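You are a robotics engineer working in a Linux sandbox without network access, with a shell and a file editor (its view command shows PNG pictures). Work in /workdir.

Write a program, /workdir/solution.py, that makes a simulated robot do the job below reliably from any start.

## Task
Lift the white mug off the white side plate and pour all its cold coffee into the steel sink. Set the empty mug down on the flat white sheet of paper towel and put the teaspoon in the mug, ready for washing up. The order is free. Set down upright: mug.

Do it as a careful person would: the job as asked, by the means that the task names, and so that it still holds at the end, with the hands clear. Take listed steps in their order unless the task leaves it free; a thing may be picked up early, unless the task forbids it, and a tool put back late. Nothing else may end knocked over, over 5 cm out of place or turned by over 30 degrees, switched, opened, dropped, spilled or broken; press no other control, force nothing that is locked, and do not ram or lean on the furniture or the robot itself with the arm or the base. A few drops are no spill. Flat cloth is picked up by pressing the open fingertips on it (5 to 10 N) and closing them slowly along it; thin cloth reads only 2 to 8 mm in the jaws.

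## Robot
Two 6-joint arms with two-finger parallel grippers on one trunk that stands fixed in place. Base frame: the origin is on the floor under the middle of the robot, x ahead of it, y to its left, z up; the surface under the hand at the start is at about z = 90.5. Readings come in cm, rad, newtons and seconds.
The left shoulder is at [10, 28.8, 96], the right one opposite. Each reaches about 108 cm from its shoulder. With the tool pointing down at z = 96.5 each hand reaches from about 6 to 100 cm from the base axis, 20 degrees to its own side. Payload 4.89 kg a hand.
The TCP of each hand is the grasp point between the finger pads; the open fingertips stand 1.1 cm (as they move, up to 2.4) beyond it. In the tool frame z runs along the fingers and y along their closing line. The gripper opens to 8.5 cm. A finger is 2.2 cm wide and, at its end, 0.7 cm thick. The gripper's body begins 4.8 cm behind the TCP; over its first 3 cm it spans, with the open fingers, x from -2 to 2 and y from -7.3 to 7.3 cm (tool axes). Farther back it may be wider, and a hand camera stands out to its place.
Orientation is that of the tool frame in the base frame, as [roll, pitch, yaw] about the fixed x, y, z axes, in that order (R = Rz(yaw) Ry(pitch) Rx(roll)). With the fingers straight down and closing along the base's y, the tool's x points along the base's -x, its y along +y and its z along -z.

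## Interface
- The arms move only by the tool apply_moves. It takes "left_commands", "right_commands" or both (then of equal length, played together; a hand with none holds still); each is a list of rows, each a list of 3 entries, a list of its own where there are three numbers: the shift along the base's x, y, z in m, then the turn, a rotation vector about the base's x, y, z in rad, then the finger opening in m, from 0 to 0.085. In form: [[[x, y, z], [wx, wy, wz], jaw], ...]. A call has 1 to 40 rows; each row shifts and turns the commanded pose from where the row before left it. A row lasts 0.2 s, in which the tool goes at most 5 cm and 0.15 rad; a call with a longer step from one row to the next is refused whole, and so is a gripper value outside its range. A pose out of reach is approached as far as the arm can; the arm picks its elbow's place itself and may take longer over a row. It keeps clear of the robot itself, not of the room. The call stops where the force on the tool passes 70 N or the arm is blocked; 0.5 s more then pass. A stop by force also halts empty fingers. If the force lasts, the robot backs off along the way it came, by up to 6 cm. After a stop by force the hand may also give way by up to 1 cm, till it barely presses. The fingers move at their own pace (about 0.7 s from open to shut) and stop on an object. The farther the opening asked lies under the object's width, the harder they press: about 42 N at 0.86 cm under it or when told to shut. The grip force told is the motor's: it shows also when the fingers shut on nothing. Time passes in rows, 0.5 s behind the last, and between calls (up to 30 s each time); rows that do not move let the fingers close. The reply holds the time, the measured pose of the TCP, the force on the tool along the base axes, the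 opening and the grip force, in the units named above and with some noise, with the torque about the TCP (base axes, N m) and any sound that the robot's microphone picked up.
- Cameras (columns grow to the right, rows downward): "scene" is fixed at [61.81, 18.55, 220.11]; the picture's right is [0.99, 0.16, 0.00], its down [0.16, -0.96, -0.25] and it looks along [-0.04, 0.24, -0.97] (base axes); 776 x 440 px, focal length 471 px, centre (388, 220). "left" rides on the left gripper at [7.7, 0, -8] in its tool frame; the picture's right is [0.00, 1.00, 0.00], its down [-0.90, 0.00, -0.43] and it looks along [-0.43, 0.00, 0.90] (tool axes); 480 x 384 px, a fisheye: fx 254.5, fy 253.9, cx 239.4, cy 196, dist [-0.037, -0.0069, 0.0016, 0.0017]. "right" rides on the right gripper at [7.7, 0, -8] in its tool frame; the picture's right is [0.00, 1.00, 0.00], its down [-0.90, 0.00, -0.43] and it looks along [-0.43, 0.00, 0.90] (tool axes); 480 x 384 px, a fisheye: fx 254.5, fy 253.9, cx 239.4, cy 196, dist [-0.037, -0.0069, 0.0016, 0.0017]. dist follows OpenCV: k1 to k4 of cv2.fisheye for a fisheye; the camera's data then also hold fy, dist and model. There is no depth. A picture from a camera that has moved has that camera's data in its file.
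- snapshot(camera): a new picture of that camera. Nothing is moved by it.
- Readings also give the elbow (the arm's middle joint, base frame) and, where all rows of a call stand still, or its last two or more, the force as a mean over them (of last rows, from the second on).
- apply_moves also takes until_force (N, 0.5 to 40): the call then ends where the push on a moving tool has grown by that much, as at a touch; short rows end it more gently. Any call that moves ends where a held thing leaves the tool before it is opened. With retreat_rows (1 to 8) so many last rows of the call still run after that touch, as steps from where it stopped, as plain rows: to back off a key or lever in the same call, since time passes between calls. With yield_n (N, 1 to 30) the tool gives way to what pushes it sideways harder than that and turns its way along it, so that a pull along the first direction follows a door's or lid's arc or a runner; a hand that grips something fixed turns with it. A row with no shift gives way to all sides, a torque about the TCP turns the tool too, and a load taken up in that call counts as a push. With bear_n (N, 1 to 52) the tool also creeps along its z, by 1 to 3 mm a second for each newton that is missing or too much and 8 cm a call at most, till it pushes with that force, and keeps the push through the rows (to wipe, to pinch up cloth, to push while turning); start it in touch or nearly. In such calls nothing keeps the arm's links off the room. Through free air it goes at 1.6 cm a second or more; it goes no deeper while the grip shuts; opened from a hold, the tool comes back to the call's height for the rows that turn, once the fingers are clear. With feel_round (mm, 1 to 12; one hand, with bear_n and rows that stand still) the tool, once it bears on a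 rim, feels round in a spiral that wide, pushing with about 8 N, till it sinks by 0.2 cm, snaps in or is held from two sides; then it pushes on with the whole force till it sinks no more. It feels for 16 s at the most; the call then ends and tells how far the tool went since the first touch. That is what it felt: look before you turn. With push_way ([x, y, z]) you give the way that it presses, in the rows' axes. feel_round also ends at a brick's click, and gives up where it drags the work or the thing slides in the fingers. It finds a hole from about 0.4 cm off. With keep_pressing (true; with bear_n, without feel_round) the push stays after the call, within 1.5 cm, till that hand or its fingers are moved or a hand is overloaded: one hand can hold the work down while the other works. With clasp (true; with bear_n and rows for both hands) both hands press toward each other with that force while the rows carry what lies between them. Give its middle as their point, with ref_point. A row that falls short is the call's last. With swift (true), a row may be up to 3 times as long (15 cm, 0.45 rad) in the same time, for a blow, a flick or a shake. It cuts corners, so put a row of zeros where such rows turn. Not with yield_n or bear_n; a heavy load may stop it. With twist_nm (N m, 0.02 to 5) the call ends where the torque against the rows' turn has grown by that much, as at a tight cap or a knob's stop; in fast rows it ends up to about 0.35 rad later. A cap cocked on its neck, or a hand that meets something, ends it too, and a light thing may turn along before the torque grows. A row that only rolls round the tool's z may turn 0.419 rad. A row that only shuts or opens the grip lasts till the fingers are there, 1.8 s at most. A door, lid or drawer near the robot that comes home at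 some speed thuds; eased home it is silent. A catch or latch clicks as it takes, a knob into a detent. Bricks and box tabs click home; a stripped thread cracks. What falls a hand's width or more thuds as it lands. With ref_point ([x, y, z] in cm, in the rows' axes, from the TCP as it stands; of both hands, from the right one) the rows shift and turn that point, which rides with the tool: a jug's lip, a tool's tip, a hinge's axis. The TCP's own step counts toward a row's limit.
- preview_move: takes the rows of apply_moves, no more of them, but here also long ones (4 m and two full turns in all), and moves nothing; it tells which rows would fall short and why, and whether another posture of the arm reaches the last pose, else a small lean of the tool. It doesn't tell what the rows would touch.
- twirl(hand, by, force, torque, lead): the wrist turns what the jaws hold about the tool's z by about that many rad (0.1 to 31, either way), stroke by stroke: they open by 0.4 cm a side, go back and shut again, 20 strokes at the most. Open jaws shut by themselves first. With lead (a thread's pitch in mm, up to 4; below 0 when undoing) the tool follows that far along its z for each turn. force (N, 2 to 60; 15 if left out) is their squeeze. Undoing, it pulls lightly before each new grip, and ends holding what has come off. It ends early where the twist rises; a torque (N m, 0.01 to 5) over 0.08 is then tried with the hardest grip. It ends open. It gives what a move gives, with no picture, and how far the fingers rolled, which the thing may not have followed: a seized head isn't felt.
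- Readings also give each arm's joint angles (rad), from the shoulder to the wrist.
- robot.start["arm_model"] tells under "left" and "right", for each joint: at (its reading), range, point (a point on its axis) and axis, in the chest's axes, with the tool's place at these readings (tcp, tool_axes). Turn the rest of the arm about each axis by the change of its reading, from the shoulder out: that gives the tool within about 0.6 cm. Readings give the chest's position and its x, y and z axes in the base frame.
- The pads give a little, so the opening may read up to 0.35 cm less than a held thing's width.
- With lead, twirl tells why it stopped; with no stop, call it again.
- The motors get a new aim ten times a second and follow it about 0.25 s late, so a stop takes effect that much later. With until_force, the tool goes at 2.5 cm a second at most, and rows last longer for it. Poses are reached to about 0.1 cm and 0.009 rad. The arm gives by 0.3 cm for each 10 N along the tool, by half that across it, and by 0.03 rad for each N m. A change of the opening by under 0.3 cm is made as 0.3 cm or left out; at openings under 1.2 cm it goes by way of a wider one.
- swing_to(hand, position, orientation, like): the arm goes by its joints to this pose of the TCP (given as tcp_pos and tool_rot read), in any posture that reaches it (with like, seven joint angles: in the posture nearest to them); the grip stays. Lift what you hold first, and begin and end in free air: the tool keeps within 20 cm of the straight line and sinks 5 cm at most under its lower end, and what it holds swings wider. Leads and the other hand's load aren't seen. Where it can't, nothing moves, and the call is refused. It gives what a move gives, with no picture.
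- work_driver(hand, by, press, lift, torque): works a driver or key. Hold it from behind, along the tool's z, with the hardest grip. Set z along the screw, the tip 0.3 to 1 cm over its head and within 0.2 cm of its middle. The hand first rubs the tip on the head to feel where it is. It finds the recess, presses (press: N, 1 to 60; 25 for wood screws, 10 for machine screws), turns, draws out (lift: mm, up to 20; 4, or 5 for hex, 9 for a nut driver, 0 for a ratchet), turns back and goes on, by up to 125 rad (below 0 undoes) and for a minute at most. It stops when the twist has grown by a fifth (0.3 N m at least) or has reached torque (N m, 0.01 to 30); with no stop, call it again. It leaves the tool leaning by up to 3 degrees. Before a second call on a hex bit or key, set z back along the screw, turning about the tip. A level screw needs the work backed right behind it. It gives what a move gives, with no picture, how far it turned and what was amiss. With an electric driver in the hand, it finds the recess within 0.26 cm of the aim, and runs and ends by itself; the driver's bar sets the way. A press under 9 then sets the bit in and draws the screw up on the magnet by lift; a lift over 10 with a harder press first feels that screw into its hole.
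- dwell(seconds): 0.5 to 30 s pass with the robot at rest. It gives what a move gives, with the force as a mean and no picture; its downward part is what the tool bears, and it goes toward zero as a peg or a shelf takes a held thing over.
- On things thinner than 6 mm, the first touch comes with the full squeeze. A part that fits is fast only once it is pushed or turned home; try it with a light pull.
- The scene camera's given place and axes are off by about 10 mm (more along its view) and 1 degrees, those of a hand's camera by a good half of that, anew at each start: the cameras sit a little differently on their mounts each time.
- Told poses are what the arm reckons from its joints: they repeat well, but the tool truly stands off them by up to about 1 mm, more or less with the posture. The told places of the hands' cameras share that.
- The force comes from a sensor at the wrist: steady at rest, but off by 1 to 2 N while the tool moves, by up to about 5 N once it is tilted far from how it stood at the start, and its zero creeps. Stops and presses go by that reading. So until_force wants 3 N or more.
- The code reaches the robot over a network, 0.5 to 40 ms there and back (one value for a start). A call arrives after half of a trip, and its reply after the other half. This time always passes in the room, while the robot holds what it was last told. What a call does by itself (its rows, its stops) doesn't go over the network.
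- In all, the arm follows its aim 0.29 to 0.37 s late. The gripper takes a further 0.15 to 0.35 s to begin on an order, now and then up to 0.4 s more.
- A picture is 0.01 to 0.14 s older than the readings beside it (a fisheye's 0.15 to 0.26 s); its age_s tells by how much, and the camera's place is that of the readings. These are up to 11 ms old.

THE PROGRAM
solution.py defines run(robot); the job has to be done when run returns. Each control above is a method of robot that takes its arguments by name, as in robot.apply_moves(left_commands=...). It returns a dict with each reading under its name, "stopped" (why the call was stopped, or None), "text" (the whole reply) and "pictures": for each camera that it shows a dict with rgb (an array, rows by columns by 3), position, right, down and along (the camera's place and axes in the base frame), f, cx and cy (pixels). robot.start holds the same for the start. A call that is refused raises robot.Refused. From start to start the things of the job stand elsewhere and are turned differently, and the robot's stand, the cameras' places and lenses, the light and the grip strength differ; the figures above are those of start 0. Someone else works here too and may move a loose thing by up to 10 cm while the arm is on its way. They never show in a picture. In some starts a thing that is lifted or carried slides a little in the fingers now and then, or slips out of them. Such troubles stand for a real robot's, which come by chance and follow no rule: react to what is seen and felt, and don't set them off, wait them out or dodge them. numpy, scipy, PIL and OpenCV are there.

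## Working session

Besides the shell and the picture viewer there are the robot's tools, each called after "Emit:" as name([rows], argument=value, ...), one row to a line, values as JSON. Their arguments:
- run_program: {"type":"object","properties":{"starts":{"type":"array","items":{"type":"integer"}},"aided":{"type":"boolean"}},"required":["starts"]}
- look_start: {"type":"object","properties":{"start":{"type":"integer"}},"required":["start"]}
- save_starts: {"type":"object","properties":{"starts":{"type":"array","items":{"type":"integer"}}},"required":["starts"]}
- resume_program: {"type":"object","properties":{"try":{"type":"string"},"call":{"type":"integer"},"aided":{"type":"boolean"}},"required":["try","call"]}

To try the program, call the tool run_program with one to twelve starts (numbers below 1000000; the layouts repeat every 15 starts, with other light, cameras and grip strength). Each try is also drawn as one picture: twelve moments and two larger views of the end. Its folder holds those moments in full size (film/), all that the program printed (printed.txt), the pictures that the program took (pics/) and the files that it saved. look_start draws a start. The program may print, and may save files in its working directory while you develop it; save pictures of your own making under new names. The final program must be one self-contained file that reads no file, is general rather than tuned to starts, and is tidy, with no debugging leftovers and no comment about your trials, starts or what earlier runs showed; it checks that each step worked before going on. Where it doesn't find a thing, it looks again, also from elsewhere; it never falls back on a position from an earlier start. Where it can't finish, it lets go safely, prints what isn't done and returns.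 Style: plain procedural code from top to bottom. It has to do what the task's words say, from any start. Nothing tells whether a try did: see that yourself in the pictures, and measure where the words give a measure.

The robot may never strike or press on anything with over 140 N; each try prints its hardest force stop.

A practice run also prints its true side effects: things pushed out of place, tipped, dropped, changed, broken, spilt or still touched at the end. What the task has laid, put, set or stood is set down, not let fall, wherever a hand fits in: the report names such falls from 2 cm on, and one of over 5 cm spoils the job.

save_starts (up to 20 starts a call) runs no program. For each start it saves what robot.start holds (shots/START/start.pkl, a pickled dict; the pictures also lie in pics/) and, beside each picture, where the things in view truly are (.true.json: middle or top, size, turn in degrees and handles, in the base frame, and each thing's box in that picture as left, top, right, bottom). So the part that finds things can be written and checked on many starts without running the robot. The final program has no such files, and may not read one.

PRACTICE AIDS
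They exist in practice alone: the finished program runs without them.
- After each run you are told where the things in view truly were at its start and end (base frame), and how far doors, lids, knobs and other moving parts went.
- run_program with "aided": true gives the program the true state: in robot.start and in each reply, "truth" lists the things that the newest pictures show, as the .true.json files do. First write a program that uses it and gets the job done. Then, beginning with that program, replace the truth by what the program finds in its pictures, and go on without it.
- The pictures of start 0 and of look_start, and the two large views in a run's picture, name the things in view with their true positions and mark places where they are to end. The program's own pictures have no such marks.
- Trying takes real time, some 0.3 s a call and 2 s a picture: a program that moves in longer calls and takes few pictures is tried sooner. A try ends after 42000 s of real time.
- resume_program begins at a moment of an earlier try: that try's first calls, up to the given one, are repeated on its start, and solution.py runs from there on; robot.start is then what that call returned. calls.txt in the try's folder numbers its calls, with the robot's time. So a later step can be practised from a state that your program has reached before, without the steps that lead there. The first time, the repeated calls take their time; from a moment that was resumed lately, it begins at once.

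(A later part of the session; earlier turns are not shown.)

Emit:
run_program(starts=[27,28,29,32,33,35], aided=true)

```text
start 27: the program ran to its end; ended at 108 s after 65 calls; force stops 0; side effects: none; picture: runs/024_start27/film.png
truly, at the start (base frame, cm): mug middle [85.7, 19.2, 96.4], turned -135.0 degrees; kitchen sink middle [45.3, 82.1, 70.8], turned -45.0 degrees; paper towel middle [70.7, 38.9, 90.5], its own corners [[68.8, 52.2, 90.5], [57.4, 37.0, 90.5], [72.6, 25.6, 90.5], [84.0, 40.8, 90.5]], 100% lying open; teaspoon middle [55.9, 38.9, 91.2], turned 40.0 degrees; copier copy key middle [41.0, -48.1, 110.2], slid to -0.0 (shut 0.0, open 0.2); copier scan key middle [37.9, -51.3, 110.2], slid to -0.0 (shut 0.0, open 0.2); copier clean key middle [40.2, -47.3, 107.0], slid to -0.0 (shut 0.0, open 0.2); copier stop key middle [37.0, -50.5, 107.0], slid to -0.0 (shut 0.0, open 0.2); copier lid middle [61.5, -56.4, 116.4], turned to -0.0 degrees (shut 0.0, open 43.0); copier ink door middle [30.9, -57.6, 100.9], turned to 0.0 degrees (shut 0.0, open 105.0); copier middle [57.2, -58.6, 101.9], turned -135.0 degrees; ink cartridge middle [35.7, -62.6, 100.3], turned -135.0 degrees; copier paper drawer middle [53.5, -54.9, 93.3], slid to 0.0 (shut 0.0, open 28.0); paper stack middle [56.6, -58.0, 92.9], turned -135.0 degrees
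truly, at the end (base frame, cm): mug middle [70.6, 37.0, 95.8], turned -92.0 degrees; kitchen sink middle [45.3, 82.1, 70.8], turned -45.0 degrees; paper towel middle [70.7, 38.9, 90.5], its own corners [[68.8, 52.2, 90.5], [57.4, 37.0, 90.5], [72.6, 25.6, 90.5], [84.0, 40.8, 90.5]], 100% lying open; teaspoon middle [55.9, 38.9, 91.2], turned 40.0 degrees; copier copy key middle [41.0, -48.1, 110.2], slid to -0.0 (shut 0.0, open 0.2); copier scan key middle [37.9, -51.3, 110.2], slid to -0.0 (shut 0.0, open 0.2); copier clean key middle [40.2, -47.3, 107.0], slid to -0.0 (shut 0.0, open 0.2); copier stop key middle [37.0, -50.5, 107.0], slid to -0.0 (shut 0.0, open 0.2); copier lid middle [61.5, -56.4, 116.4], turned to -0.0 degrees (shut 0.0, open 43.0); copier ink door middle [30.9, -57.6, 100.9], turned to 0.0 degrees (shut 0.0, open 105.0); copier middle [57.2, -58.6, 101.9], turned -135.0 degrees; ink cartridge middle [35.7, -62.6, 100.3], turned -135.0 degrees; copier paper drawer middle [53.5, -54.9, 93.3], slid to 0.0 (shut 0.0, open 28.0); side plate middle [87.1, 20.2, 91.5], turned -136.0 degrees; paper towel roll middle [92.1, 59.6, 105.7], turned -135.0 degrees; mug middle [98.9, 39.7, 95.8], turned -45.0 degrees
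truly, parts that move: copier copy key slides from 0 (shut) to 2 (open) mm: -0 at the start, -0 to -0 on the way, -0 at the end; copier scan key slides from 0 (shut) to 2 (open) mm: -0 at the start, -0 to -0 on the way, -0 at the end; copier clean key slides from 0 (shut) to 2 (open) mm: -0 at the start, -0 to -0 on the way, -0 at the end; copier stop key slides from 0 (shut) to 2 (open) mm: -0 at the start, -0 to -0 on the way, -0 at the end; copier lid turns from 0 (shut) to 43 (open) degrees: -0 at the start, -0 to -0 on the way, -0 at the end; copier ink door turns from 0 (shut) to 105 (open) degrees: 0 at the start, 0 to 0 on the way, 0 at the end; copier paper drawer slides from 0 (shut) to 280 (open) mm: 0 at the start, 0 to 0 on the way, 0 at the end
own drop at 12.3 slack 0
Gave up, as test ends. Not done: pouring the coffee out; setting the mug on the paper towel; putting the teaspoon in the mug
pictures 18 grips 2 spoon takes 0

start 28: the program ran to its end; ended at 118 s after 69 calls; force stops 0; side effects: none; picture: runs/024_start28/film.png
truly, at the start (base frame, cm): mug middle [85.7, 19.2, 96.4], turned -135.0 degrees; kitchen sink middle [45.3, 82.1, 70.8], turned -45.0 degrees; paper towel middle [70.7, 38.9, 90.5], its own corners [[68.8, 52.2, 90.5], [57.4, 37.0, 90.5], [72.6, 25.6, 90.5], [84.0, 40.8, 90.5]], 100% lying open; teaspoon middle [50.3, 34.9, 91.2], turned -38.0 degrees; copier copy key middle [41.0, -48.1, 110.2], slid to -0.0 (shut 0.0, open 0.2); copier scan key middle [37.9, -51.3, 110.2], slid to -0.0 (shut 0.0, open 0.2); copier clean key middle [40.2, -47.3, 107.0], slid to -0.0 (shut 0.0, open 0.2); copier stop key middle [37.0, -50.5, 107.0], slid to -0.0 (shut 0.0, open 0.2); copier lid middle [61.5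, -56.4, 116.4], turned to -0.0 degrees (shut 0.0, open 43.0); copier ink door middle [30.9, -57.6, 100.9], turned to 0.0 degrees (shut 0.0, open 105.0); copier middle [57.2, -58.6, 101.9], turned -135.0 degrees; ink cartridge middle [35.7, -62.6, 100.3], turned -135.0 degrees; copier paper drawer middle [53.5, -54.9, 93.3], slid to 0.0 (shut 0.0, open 28.0); paper stack middle [56.6, -58.0, 92.9], turned -135.0 degrees
truly, at the end (base frame, cm): mug middle [70.7, 36.9, 95.8], turned -92.0 degrees; kitchen sink middle [45.3, 82.1, 70.8], turned -45.0 degrees; paper towel middle [70.7, 38.9, 90.5], its own corners [[68.8, 52.2, 90.5], [57.4, 37.0, 90.5], [72.6, 25.6, 90.5], [84.0, 40.8, 90.5]], 100% lying open; teaspoon middle [50.3, 34.9, 91.2], turned -38.0 degrees; copier copy key middle [41.0, -48.1, 110.2], slid to -0.0 (shut 0.0, open 0.2); copier scan key middle [37.9, -51.3, 110.2], slid to -0.0 (shut 0.0, open 0.2); copier clean key middle [40.2, -47.3, 107.0], slid to -0.0 (shut 0.0, open 0.2); copier stop key middle [37.0, -50.5, 107.0], slid to -0.0 (shut 0.0, open 0.2); copier lid middle [61.5, -56.4, 116.4], turned to -0.0 degrees (shut 0.0, open 43.0); copier ink door middle [30.9, -57.6, 100.9], turned to 0.0 degrees (shut 0.0, open 105.0); copier middle [57.2, -58.6, 101.9], turned -135.0 degrees; ink cartridge middle [35.7, -62.6, 100.3], turned -135.0 degrees; copier paper drawer middle [53.5, -54.9, 93.3], slid to 0.0 (shut 0.0, open 28.0); side plate middle [86.9, 20.4, 91.5], turned -136.0 degrees; paper towel roll middle [92.1, 59.6, 105.7], turned -135.0 degrees; mug middle [98.9, 39.7, 95.8], turned -45.0 degrees
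truly, parts that move: copier copy key slides from 0 (shut) to 2 (open) mm: -0 at the start, -0 to -0 on the way, -0 at the end; copier scan key slides from 0 (shut) to 2 (open) mm: -0 at the start, -0 to -0 on the way, -0 at the end; copier clean key slides from 0 (shut) to 2 (open) mm: -0 at the start, -0 to -0 on the way, -0 at the end; copier stop key slides from 0 (shut) to 2 (open) mm: -0 at the start, -0 to -0 on the way, -0 at the end; copier lid turns from 0 (shut) to 43 (open) degrees: -0 at the start, -0 to -0 on the way, -0 at the end; copier ink door turns from 0 (shut) to 105 (open) degrees: 0 at the start, 0 to 0 on the way, 0 at the end; copier paper drawer slides from 0 (shut) to 280 (open) mm: 0 at the start, 0 to 0 on the way, 0 at the end
own drop at 9.3 slack 0
Gave up, as test ends. Not done: pouring the coffee out; setting the mug on the paper towel; putting the teaspoon in the mug
pictures 19 grips 2 spoon takes 0

start 29: the program ran to its end; ended at 106 s after 66 calls; force stops 0; side effects: none; picture: runs/024_start29/film.png
truly, at the start (base frame, cm): mug middle [89.2, 15.7, 96.4], turned -135.0 degrees; kitchen sink middle [48.9, 78.6, 70.8], turned -45.0 degrees; paper towel middle [74.2, 35.4, 90.5], its own corners [[72.4, 48.7, 90.5], [60.9, 33.5, 90.5], [76.1, 22.1, 90.5], [87.5, 37.2, 90.5]], 100% lying open; teaspoon middle [61.7, 25.6, 91.2], turned -6.0 degrees
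truly, at the end (base frame, cm): mug middle [73.9, 33.5, 95.8], turned -100.0 degrees; kitchen sink middle [48.9, 78.6, 70.8], turned -45.0 degrees; paper towel middle [74.3, 35.3, 90.5], its own corners [[72.4, 48.7, 90.5], [60.9, 33.5, 90.5], [76.1, 22.0, 90.5], [87.6, 37.2, 90.5]], 100% lying open; teaspoon middle [61.7, 25.6, 91.2], turned -6.0 degrees; side plate middle [90.5, 16.4, 91.5], turned -138.0 degrees; mug middle [102.4, 36.2, 95.8], turned -45.0 degrees; paper towel roll middle [95.6, 56.0, 105.7], turned -135.0 degrees; paper towel stand middle [95.6, 56.0, 108.8], turned -135.0 degrees; tumbler middle [82.7, 60.1, 96.3], turned -135.0 degrees; sweetener box middle [112.4, 27.6, 94.0], turned -105.0 degrees
truly, parts that move: dispenser spigot lever turns from 0 (shut) to 50 (open) degrees: 0 at the start, 0 to 0 on the way, 0 at the end; pod coffee maker lid turns from 0 (shut) to 80 (open) degrees: -0 at the start, -0 to -0 on the way, -0 at the end
own drop at 10.2 slack 0
Gave up, as test ends. Not done: pouring the coffee out; setting the mug on the paper towel; putting the teaspoon in the mug
pictures 18 grips 2 spoon takes 0

start 32: the program ran to its end; ended at 108 s after 85 calls; force stops 0; side effects: none; picture: runs/024_start32/film.png
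truly, at the start (base frame, cm): mug middle [82.1, 22.7, 96.4], turned -135.0 degrees; kitchen sink middle [41.8, 85.6, 70.8], turned -45.0 degrees; paper towel middle [67.2, 42.4, 90.5], its own corners [[65.3, 55.7, 90.5], [53.9, 40.6, 90.5], [69.0, 29.1, 90.5], [80.5, 44.3, 90.5]], 100% lying open; teaspoon middle [52.3, 42.6, 91.2], turned 21.0 degrees; copier copy key middle [37.5, -44.6, 110.2], slid to -0.0 (shut 0.0, open 0.2); copier scan key middle [34.3, -47.7, 110.2], slid to -0.0 (shut 0.0, open 0.2); copier clean key middle [36.7, -43.7, 107.0], slid to -0.0 (shut 0.0, open 0.2); copier stop key middle [33.5, -46.9, 107.0], slid to -0.0 (shut 0.0, open 0.2); copier ink door middle [27.3, -54.1, 100.9], turned to 0.0 degrees (shut 0.0, open 105.0); ink cartridge middle [32.2, -59.0, 100.3], turned -135.0 degrees; copier lid middle [58.0, -52.9, 116.4], turned to -0.0 degrees (shut 0.0, open 43.0); copier middle [53.6, -55.0, 101.9], turned -135.0 degrees; copier paper drawer middle [50.0, -51.4, 93.3], slid to 0.0 (shut 0.0, open 28.0); paper stack middle [53.0, -54.4, 92.9], turned -135.0 degrees
truly, at the end (base frame, cm): mug middle [72.0, 32.1, 96.4], turned -115.0 degrees; kitchen sink middle [41.8, 85.6, 70.8], turned -45.0 degrees; paper towel middle [67.1, 42.5, 90.6], its own corners [[65.3, 55.7, 90.5], [53.8, 40.6, 90.5], [69.0, 29.5, 91.5], [80.2, 44.0, 90.5]], 99% lying open; teaspoon middle [52.3, 42.6, 91.2], turned 21.0 degrees; copier copy key middle [37.5, -44.6, 110.2], slid to -0.0 (shut 0.0, open 0.2); copier scan key middle [34.3, -47.7, 110.2], slid to -0.0 (shut 0.0, open 0.2); copier clean key middle [36.7, -43.7, 107.0], slid to -0.0 (shut 0.0, open 0.2); copier stop key middle [33.5, -46.9, 107.0], slid to -0.0 (shut 0.0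, open 0.2); copier ink door middle [27.3, -54.1, 100.9], turned to 0.0 degrees (shut 0.0, open 105.0); ink cartridge middle [32.2, -59.0, 100.3], turned -135.0 degrees; copier lid middle [58.0, -52.9, 116.4], turned to -0.0 degrees (shut 0.0, open 43.0); copier middle [53.6, -55.0, 101.9], turned -135.0 degrees; copier paper drawer middle [50.0, -51.4, 93.3], slid to 0.0 (shut 0.0, open 28.0)
truly, parts that move: copier copy key slides from 0 (shut) to 2 (open) mm: -0 at the start, -0 to -0 on the way, -0 at the end; copier scan key slides from 0 (shut) to 2 (open) mm: -0 at the start, -0 to -0 on the way, -0 at the end; copier clean key slides from 0 (shut) to 2 (open) mm: -0 at the start, -0 to -0 on the way, -0 at the end; copier stop key slides from 0 (shut) to 2 (open) mm: -0 at the start, -0 to -0 on the way, -0 at the end; copier ink door turns from 0 (shut) to 105 (open) degrees: 0 at the start, 0 to 0 on the way, 0 at the end; copier lid turns from 0 (shut) to 43 (open) degrees: -0 at the start, -0 to -0 on the way, -0 at the end; copier paper drawer slides from 0 (shut) to 280 (open) mm: 0 at the start, 0 to 0 on the way, 0 at the end
own drop at 11 slack 1
Gave up, as no upright white mug was found. Not done: pouring the coffee out; setting the mug on the paper towel; putting the teaspoon in the mug
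pictures 23 grips 2 spoon takes 0

start 33: the program ran to its end; ended at 113 s after 71 calls; force stops 0; side effects: none; picture: runs/024_start33/film.png
truly, at the start (base frame, cm): mug middle [85.7, 19.2, 96.4], turned -135.0 degrees; kitchen sink middle [45.3, 82.1, 70.8], turned -45.0 degrees; paper towel middle [70.7, 38.9, 90.5], its own corners [[68.8, 52.2, 90.5], [57.4, 37.0, 90.5], [72.6, 25.6, 90.5], [84.0, 40.8, 90.5]], 100% lying open; teaspoon middle [56.4, 42.7, 91.2], turned 154.0 degrees; copier copy key middle [41.0, -48.1, 110.2], slid to -0.0 (shut 0.0, open 0.2); copier scan key middle [37.8, -51.3, 110.2], slid to -0.0 (shut 0.0, open 0.2); copier clean key middle [40.2, -47.3, 107.0], slid to -0.0 (shut 0.0, open 0.2); copier stop key middle [37.0, -50.5, 107.0], slid to -0.0 (shut 0.0, open 0.2); copier lid middle [61.5, -56.5, 116.4], turned to -0.0 degrees (shut 0.0, open 43.0); copier middle [57.2, -58.6, 101.9], turned -135.0 degrees; copier ink door middle [30.9, -57.6, 100.9], turned to 0.0 degrees (shut 0.0, open 105.0); ink cartridge middle [35.7, -62.6, 100.3], turned -135.0 degrees; copier paper drawer middle [53.5, -54.9, 93.3], slid to 0.0 (shut 0.0, open 28.0); paper stack middle [56.6, -58.0, 92.9], turned -135.0 degrees
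truly, at the end (base frame, cm): mug middle [71.1, 37.1, 95.8], turned -80.0 degrees; kitchen sink middle [45.3, 82.1, 70.8], turned -45.0 degrees; paper towel middle [70.7, 38.9, 90.5], its own corners [[68.8, 52.2, 90.5], [57.4, 37.0, 90.5], [72.6, 25.6, 90.5], [84.0, 40.8, 90.5]], 100% lying open; teaspoon middle [56.4, 42.7, 91.2], turned 154.0 degrees; copier copy key middle [41.0, -48.1, 110.2], slid to -0.0 (shut 0.0, open 0.2); copier scan key middle [37.8, -51.3, 110.2], slid to -0.0 (shut 0.0, open 0.2); copier clean key middle [40.2, -47.3, 107.0], slid to -0.0 (shut 0.0, open 0.2); copier stop key middle [37.0, -50.5, 107.0], slid to -0.0 (shut 0.0, open 0.2); copier lid middle [61.5, -56.5, 116.4], turned to -0.0 degrees (shut 0.0, open 43.0); copier middle [57.2, -58.6, 101.9], turned -135.0 degrees; copier ink door middle [30.9, -57.6, 100.9], turned to 0.0 degrees (shut 0.0, open 105.0); side plate middle [87.0, 20.5, 91.5], turned -135.0 degrees; ink cartridge middle [35.7, -62.6, 100.3], turned -135.0 degrees; paper towel roll middle [92.1, 59.5, 105.7], turned -135.0 degrees; mug middle [98.9, 39.7, 95.8], turned -45.0 degrees; paper towel stand middle [92.1, 59.5, 108.8], turned -135.0 degrees
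truly, parts that move: copier copy key slides from 0 (shut) to 2 (open) mm: -0 at the start, -0 to -0 on the way, -0 at the end; copier scan key slides from 0 (shut) to 2 (open) mm: -0 at the start, -0 to -0 on the way, -0 at the end; copier clean key slides from 0 (shut) to 2 (open) mm: -0 at the start, -0 to -0 on the way, -0 at the end; copier stop key slides from 0 (shut) to 2 (open) mm: -0 at the start, -0 to -0 on the way, -0 at the end; copier lid turns from 0 (shut) to 43 (open) degrees: -0 at the start, -0 to -0 on the way, -0 at the end; copier ink door turns from 0 (shut) to 105 (open) degrees: 0 at the start, 0 to 0 on the way, 0 at the end; copier paper drawer slides from 0 (shut) to 280 (open) mm: 0 at the start, 0 to 0 on the way, 0 at the end
own drop at 9 slack 1
Gave up, as test ends. Not done: pouring the coffee out; setting the mug on the paper towel; putting the teaspoon in the mug
pictures 20 grips 2 spoon takes 0

start 35: the program ran to its end; ended at 100 s after 75 calls; force stops 0; side effects: mug tipped; spilled 109 ml or g; mug doesn't lie flat; something was spilt; picture: runs/024_start35/film.png
truly, at the start (base frame, cm): mug middle [82.1, 22.7, 96.4], turned -135.0 degrees; kitchen sink middle [41.8, 85.6, 70.8], turned -45.0 degrees; paper towel middle [67.2, 42.4, 90.5], its own corners [[65.3, 55.7, 90.5], [53.9, 40.6, 90.5], [69.0, 29.1, 90.5], [80.5, 44.3, 90.5]], 100% lying open; teaspoon middle [52.7, 41.2, 91.2], turned 62.0 degrees; copier copy key middle [37.5, -44.6, 110.2], slid to -0.0 (shut 0.0, open 0.2); copier scan key middle [34.3, -47.7, 110.2], slid to -0.0 (shut 0.0, open 0.2); copier clean key middle [36.7, -43.7, 107.0], slid to -0.0 (shut 0.0, open 0.2); copier lid middle [58.0, -52.9, 116.4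], turned to -0.0 degrees (shut 0.0, open 43.0); copier stop key middle [33.5, -46.9, 107.0], slid to -0.0 (shut 0.0, open 0.2); copier middle [53.6, -55.0, 101.9], turned -135.0 degrees; copier ink door middle [27.3, -54.1, 100.9], turned to 0.0 degrees (shut 0.0, open 105.0); ink cartridge middle [32.2, -59.0, 100.3], turned -135.0 degrees; copier paper drawer middle [50.0, -51.4, 93.3], slid to 0.0 (shut 0.0, open 28.0); paper stack middle [53.0, -54.4, 92.9], turned -135.0 degrees
truly, at the end (base frame, cm): mug middle [66.3, 35.9, 93.5], turned -148.0 degrees; kitchen sink middle [41.8, 85.6, 70.8], turned -45.0 degrees; paper towel middle [67.2, 42.4, 90.5], its own corners [[65.3, 55.7, 90.5], [53.9, 40.6, 90.5], [69.0, 29.1, 90.5], [80.5, 44.3, 90.5]], 100% lying open; teaspoon middle [52.7, 41.2, 91.2], turned 62.0 degrees; copier copy key middle [37.5, -44.6, 110.2], slid to -0.0 (shut 0.0, open 0.2); copier scan key middle [34.3, -47.7, 110.2], slid to -0.0 (shut 0.0, open 0.2); copier clean key middle [36.7, -43.7, 107.0], slid to -0.0 (shut 0.0, open 0.2); copier lid middle [58.0, -52.9, 116.4], turned to -0.0 degrees (shut 0.0, open 43.0); copier stop key middle [33.5, -46.9, 107.0], slid to -0.0 (shut 0.0, open 0.2); copier middle [53.6, -55.0, 101.9], turned -135.0 degrees; copier ink door middle [27.3, -54.1, 100.9], turned to 0.0 degrees (shut 0.0, open 105.0); ink cartridge middle [32.2, -59.0, 100.3], turned -135.0 degrees; copier paper drawer middle [50.0, -51.4, 93.3], slid to 0.0 (shut 0.0, open 28.0); tumbler middle [75.6, 67.2, 96.3], turned -135.0 degrees; paper stack middle [53.0, -54.4, 92.9], turned -135.0 degrees; dish soap middle [71.6, 87.9, 100.5], turned -45.0 degrees
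truly, parts that move: copier copy key slides from 0 (shut) to 2 (open) mm: -0 at the start, -0 to -0 on the way, -0 at the end; copier scan key slides from 0 (shut) to 2 (open) mm: -0 at the start, -0 to -0 on the way, -0 at the end; copier clean key slides from 0 (shut) to 2 (open) mm: -0 at the start, -0 to -0 on the way, -0 at the end; copier lid turns from 0 (shut) to 43 (open) degrees: -0 at the start, -0 to -0 on the way, -0 at the end; copier stop key slides from 0 (shut) to 2 (open) mm: -0 at the start, -0 to -0 on the way, -0 at the end; copier ink door turns from 0 (shut) to 105 (open) degrees: 0 at the start, 0 to 0 on the way, 0 at the end; copier paper drawer slides from 0 (shut) to 280 (open) mm: 0 at the start, 0 to 0 on the way, 0 at the end; pod coffee maker lid turns from 0 (shut) to 80 (open) degrees: -0 at the start, -0 to -0 on the way, -0 at the end
own drop at 12.6 slack 1
Gave up, as no upright white mug was found. Not done: pouring the coffee out; setting the mug on the paper towel; putting the teaspoon in the mug
pictures 21 grips 1 spoon takes 0
```

```bash
cd /workdir && ls && wc -l dev/p/*.py && cat dev/build.sh
```

```text
dev
pics
runs
shots
solution.py
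start0
  160 dev/p/a_head.py
   61 dev/p/b_rect.py
   48 dev/p/c_cal.py
   66 dev/p/d_mug.py
   66 dev/p/e_spoon.py
  101 dev/p/n_move.py
  127 dev/p/o_survey.py
  207 dev/p/p_mugjob.py
  163 dev/p/q_spoonjob.py
  999 total
cd /workdir/dev; cat p/*.py > ../solution.py; [ "$1" = dev ] && cat tail.py >> ../solution.py; python -m pyflakes ../solution.py 2>/dev/null; python -c "import ast;ast.parse(open('/workdir/solution.py').read())"; wc -l ../solution.py
```

```bash
cd /workdir && cat dev/p/a_head.py dev/p/b_rect.py dev/p/c_cal.py
```

```text
"""Pours the white mug out into the sink, sets it on the paper towel and stands the teaspoon in it.

The left hand does the job and its camera does most of the looking. Lengths are in cm and angles in degrees.
A hand pose is (point, heading, pitch), with a roll for pouring; see tool_axes.
"""
import cv2
import numpy as np
from scipy.optimize import least_squares
from scipy.spatial.transform import Rotation

UP = np.array([0.0, 0.0, 1.0])
CAMERA_AT = np.array([7.7, 0.0, -8.0])       # hand camera, in the tool frame
CAMERA_WAY = np.array([-0.43, 0.0, 0.903])
JAW_OPEN = 8.5

SURFACE_GUESS = 90.5     # the counter's height, until it is measured
TOWEL_SIZE = (19.0, 19.0)
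SINK_SIZE = (62.2, 54.4)
BASIN_SIZE = (52.0, 40.5)
BASIN_AHEAD = 2.8        # the basin lies this far in front of the sink's middle
MUG_HEIGHT = 10.5
MUG_DEPTH = 9.75
MUG_RADIUS = 3.9
RIM_RADIUS = 3.62        # where the rim meets the inner wall
DISC_RADIUS = 3.35       # of the coffee's surface and of the mug's bottom
PLATE_RADIUS = 10.0
SPOON_LENGTH = 14.0
BOWL_AT = 4.6            # from the spoon's middle to that of its bowl

known = {}               # what has been measured and done so far
hand = {}                # the last reply, and the heading and opening last asked for


# ---------------------------------------------------------------- geometry

def flat(heading):
    """The level unit vector of a heading."""
    return np.array([np.cos(np.radians(heading)), np.sin(np.radians(heading)), 0.0])


def heading_of(vector):
    return np.degrees(np.arctan2(vector[1], vector[0])) % 360


def at_height(point, z):
    return np.array([point[0], point[1], z])


def apart(a, b):
    """The level distance between points."""
    return np.linalg.norm((np.asarray(a) - b)[..., :2], axis=-1)


def tool_axes(heading, pitch, roll=0):
    """The fingers point along the heading and dip by the pitch, the camera on top; then all rolls to the right."""
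    cos, sin = np.cos(np.radians(pitch)), np.sin(np.radians(pitch))
    x = flat(heading) * sin + UP * cos
    z = flat(heading) * cos - UP * sin
    rolled = Rotation.from_rotvec(flat(heading) * roll, degrees=True).as_matrix()
    return rolled @ np.column_stack([x, np.cross(z, x), z])


def grid(centre, yaw, reach, step):
    """A level square of points; its columns run along the yaw."""
    ticks = np.arange(-round(reach / step), round(reach / step) + 1) * step
    return centre + ticks[None, :, None] * flat(yaw) + ticks[:, None, None] * flat(yaw + 90)


# ---------------------------------------------------------------- pictures

def lens_radius(view, angle):
    if view["dist"] is None:
        return np.tan(np.minimum(angle, 1.5))
    return angle * (1 + sum(k * angle ** (2 * i + 2) for i, k in enumerate(view["dist"])))


def hidden_pixels(view, tcp, axes, jaw):
    """The pixels of a hand picture that show the gripper or the lens's dark corners."""
    rows, columns = np.indices(view["rgb"].shape[:2])
    offset = (np.dstack([columns, rows]) - view["centre"]) / view["focal"]
    radius = np.linalg.norm(offset, axis=2) + 1e-9
    angles = np.linspace(0, 1.4, 100)
    angle = np.interp(radius, lens_radius(view, angles), angles)
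    rays = np.dstack([offset * (np.sin(angle) / radius)[..., None], np.cos(angle)]) @ view["axes"].T @ axes
    origin = (view["at"] - tcp) @ axes
    tips = 1.1 + 1.3 * np.sqrt(max(0, 1 - (jaw / JAW_OPEN) ** 2))
    hidden = angle > 1.1
    for x in np.linspace(-1.2, 1.2, 5):
        length = (x - origin[0]) / np.minimum(rays[..., 0], -1e-3)
        y = np.abs(origin[1] + length * rays[..., 1])
        behind = tips + 0.6 - origin[2] - length * rays[..., 2]
        inner = jaw / 2 - np.interp(behind, [4.5, 7], [0.4, 1.5])
        outer = jaw / 2 + np.interp(behind, [0, 3.0, 3.5, 7], [1.3, 1.6, 3.6, 5])
        hidden |= (behind > 0) & (y > inner) & (y < outer) | (behind > tips + 5.2)
    return hidden


def make_view(picture, tcp=None, axes=None, jaw=None):
    """A picture with its camera and the layers to search in; what a hand picture cannot show is NaN."""
    view = {
        "rgb": np.array(picture["rgb"], np.float32),
        "at": np.array(picture["position"], float),
        "axes": np.column_stack([picture["right"], picture["down"], picture["along"]]),
        "focal": np.array([picture["f"], picture.get("fy", picture["f"])]),
        "centre": np.array([picture["cx"], picture["cy"]]),
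        "dist": picture.get("dist"),
        "on_hand": tcp is not None,
    }
    view["rgb"] = cv2.GaussianBlur(view["rgb"], (0, 0), 0.7)
    if jaw is not None:
        view["rgb"][hidden_pixels(view, tcp, axes, jaw)] = np.nan
    logs = np.log(view["rgb"] + 15)
    view["light"] = logs.mean(axis=2)
    view["blue"] = logs[..., 2] - logs[..., 1]
    view["paper"] = logs[..., 2] + view["blue"]
    down, right = np.gradient(view["light"])
    dd, rr, dr = (cv2.GaussianBlur(product, (7, 7), 1.5) for product in (down * down, right * right, down * right))
    strong = down * down + right * right
    weak = (dd + rr) / 2 - np.hypot((dd - rr) / 2, dr)
    view["lines"] = cv2.GaussianBlur(strong / (strong + 0.035 ** 2), (5, 5), 0.8)
    view["specks"] = weak / (weak + 0.025 ** 2)
    return view


def camera_pose(view, fix=None):
    """The camera's place and axes, with the measured error of its mount taken out."""
    if not view["on_hand"]:
        return view["at"], view["axes"]
    fix = known["camera_fix"] if fix is None else fix
    turn = Rotation.from_rotvec(fix[3:], degrees=True).as_matrix()
    return view["at"] + view["axes"] @ fix[:3], view["axes"] @ turn


def project(view, points, fix=None):
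    at, axes = camera_pose(view, fix)
    local = (points - at) @ axes
    side = np.linalg.norm(local[..., :2], axis=-1, keepdims=True) + 1e-9
    angle = np.minimum(np.arctan2(side, local[..., 2:]), 1.5)
    return view["centre"] + view["focal"] * local[..., :2] / side * lens_radius(view, angle)


def sample(view, layer, points):
    """A layer of the picture at a two-dimensional array of points in the room."""
    pixels = project(view, points).astype(np.float32)
    return cv2.remap(view[layer], pixels, None, cv2.INTER_LINEAR, borderValue=(np.nan,) * 3)


def masked_mean(values, mask):
    """The mean of the seen values under a mask, for each place of the mask's middle."""
    kernel = mask.astype(np.float32) / mask.sum()
    seen = np.isfinite(values)
    total = cv2.filter2D(np.where(seen, values, 0).astype(np.float32), -1, kernel, borderType=cv2.BORDER_CONSTANT)
    share = cv2.filter2D(seen.astype(np.float32), -1, kernel, borderType=cv2.BORDER_CONSTANT)
    return np.where(share > 0.3, total / np.maximum(share, 0.3), np.nan)


def best_place(score, points):
    score = np.nan_to_num(score, nan=-9)
    index = np.unravel_index(np.argmax(score), score.shape)
    return float(score[index]), points[index]


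# ---------------------------------------------------------------- towel and sink

def rectangle_score(level, inside, size, step):
    """For each middle of a rectangle: does the level rise by 1 at all its sides, and is it filled?"""
    sides = []
    gap = round(0.8 / step)
    for axis in (1, 0):
        rise = np.clip(np.roll(level, -gap, axis) - np.roll(level, gap, axis), -1, 1)
        half, length = round(size[1 - axis] / 2 / step), round(size[axis] * 0.45 / step) * 2 + 1
        line = masked_mean(rise, np.ones((length, 1) if axis else (1, length)))
        sides += [np.roll(line, half, axis), -np.roll(line, -half, axis)]
    sides = np.nan_to_num(sides)
    filled = masked_mean(inside, np.ones([round((side - 3) / 2 / step) * 2 + 1 for side in size[::-1]]))
    return cv2.GaussianBlur((sides.mean(axis=0) + sides.min(axis=0)) / 2 * np.nan_to_num(filled), (0, 0), 0.4 / step)


def find_rectangle(maps, size, near, reach, step):
    """The best rectangle in the maps of the counter: its score, middle and first side's heading."""
    best = (-9, near, 0.0)
    for yaws in (np.arange(0, 90 if size[0] == size[1] else 180, 4.0), np.arange(-3, 3.1)):
        for yaw in best[2] + yaws:
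            points = grid(at_height(near, known["surface"]), yaw, reach + max(size) / 2 + 3, step)
            score = rectangle_score(*maps(points), size, step)
            score[apart(points, near) > reach] = np.nan
            best = max(best, (*best_place(score, points), yaw), key=lambda found: found[0])
    return best


def find_towel(view, near, reach, rim=None):
    """The towel is a calm square, lighter and bluer than the counter; the mug may hide part of it."""
    def maps(points):
        level = cv2.GaussianBlur(sample(view, "paper", points), (3, 3), 0) / 0.1
        if rim is not None:
            behind_rim = rim + (rim - view["at"]) * MUG_HEIGHT / (view["at"] - rim)[2]
            level[(apart(points, rim) < 5) | (apart(points, behind_rim) < 6.3)] = np.nan
        return level, np.clip(1.5 - 4 * np.hypot(*np.gradient(level)), 0, 1)
    return find_rectangle(maps, TOWEL_SIZE, near, reach, 0.5)


def find_sink(views):
    """Steel is as much bluer than the counter as the towel is; all the views are taken together."""
    def median_blue(half_side):
        outline = towel_outline(known["towel"], known["towel_yaw"], 2 * half_side)[0]
        return np.nanmedian([sample(view, "blue", outline[None]) for view in views])

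    counter, paper = median_blue(TOWEL_SIZE[0] / 2 + 2), median_blue(TOWEL_SIZE[0] / 2 - 2)

    def maps(points):
        blue = np.array([sample(view, "blue", points) for view in views])
        steel = np.clip(1.6 * (blue - counter) / max(paper - counter, 0.015) - 0.4, 0, 1)
        seen = np.isfinite(steel).sum(axis=0)
        level = np.where(seen > 0, np.nansum(steel, axis=0) / np.maximum(seen, 1), np.nan)
        return level, level
    return find_rectangle(maps, SINK_SIZE, known["towel"], 70, 0.8)


def over_basin(points, margin):
    offsets = np.abs((points - known["basin"]) @ np.column_stack([known["along"], known["back"]]))
    return np.all(offsets < np.array(BASIN_SIZE) / 2 + margin, axis=-1)


# ---------------------------------------------------------------- measuring by edges

def towel_outline(middle, yaw, size=TOWEL_SIZE[0]):
    """Points along the towel's four sides, and the inward direction at each."""
    along = np.linspace(-0.44, 0.44, 20)[:, None] * size
    points = [middle - flat(yaw + turn) * size / 2 + along * flat(yaw + turn + 90) for turn in (0, 90, 180, 270)]
    return np.concatenate(points), np.repeat([flat(yaw + turn) for turn in (0, 90, 180, 270)], 20, axis=0)


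def find_edges(view, layer, points, ways, reach, step, least):
    """Where the layer rises most along each way from its point: pixels, and which of them count."""
    offsets = np.arange(-reach, reach + step / 2, step)
    values = sample(view, layer, points[:, None] + offsets[None, :, None] * ways[:, None])
    rise = np.nan_to_num(cv2.GaussianBlur(values[:, 4:] - values[:, :-4], (5, 1), 1))
    top = np.clip(rise.argmax(axis=1), 1, rise.shape[1] - 2)
    before, peak, after = (rise[np.arange(len(top)), top + k] for k in (-1, 0, 1))
    shift = offsets[top + 2] + step * np.clip((after - before) / (4 * peak - 2 * before - 2 * after + 1e-9), -1, 1)
    good = (peak > least) & (peak >= np.maximum(before, after)) & np.isfinite(values).all(axis=1)
    return project(view, points + shift[:, None] * ways), good


def edge_errors(view, points, ways, pixels, fix=None):
    """How many pixels the found edges lie off a level outline."""
    here = project(view, points, fix)
    along = project(view, points + 0.1 * np.cross(UP, ways), fix) - here
    miss = pixels - here
    return (miss[:, 0] * along[:, 1] - miss[:, 1] * along[:, 0]) / np.linalg.norm(along, axis=1)


def calibrate(views, towels):
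    """Fits the camera's mount and the towel to its edges in all views; gives the towel and the share that fits."""
    def errors(guess, edges):
        outline = towel_outline(guess[6:9], guess[9], guess[10])
        misses = [edge_errors(view, *outline, pixels, guess[:6])[good] for view, (pixels, good) in zip(views, edges)]
        return np.concatenate(misses + [guess[:6] / 1.0, [(guess[10] - TOWEL_SIZE[0]) * 5]])

    middle, yaw = towels[0]
    guess = np.r_[known["camera_fix"], middle, yaw, TOWEL_SIZE[0]]
    outlines = [towel_outline(place, yaw + (turn - yaw + 45) % 90 - 45) for place, turn in towels]
    for reach in (1.5, 0.7):
        edges = [find_edges(view, "paper", *outline, reach, 0.08, 0.02) for view, outline in zip(views, outlines)]
        guess = least_squares(errors, guess, args=(edges,), loss="soft_l1", f_scale=0.4).x
        known["camera_fix"] = guess[:6]
        outlines = [towel_outline(guess[6:9], guess[9], guess[10])] * len(views)
    share = np.sum(np.abs(errors(guess, edges)[:-7]) < 0.8) / (80 * len(views))
    return guess[6:9], guess[9], share
```

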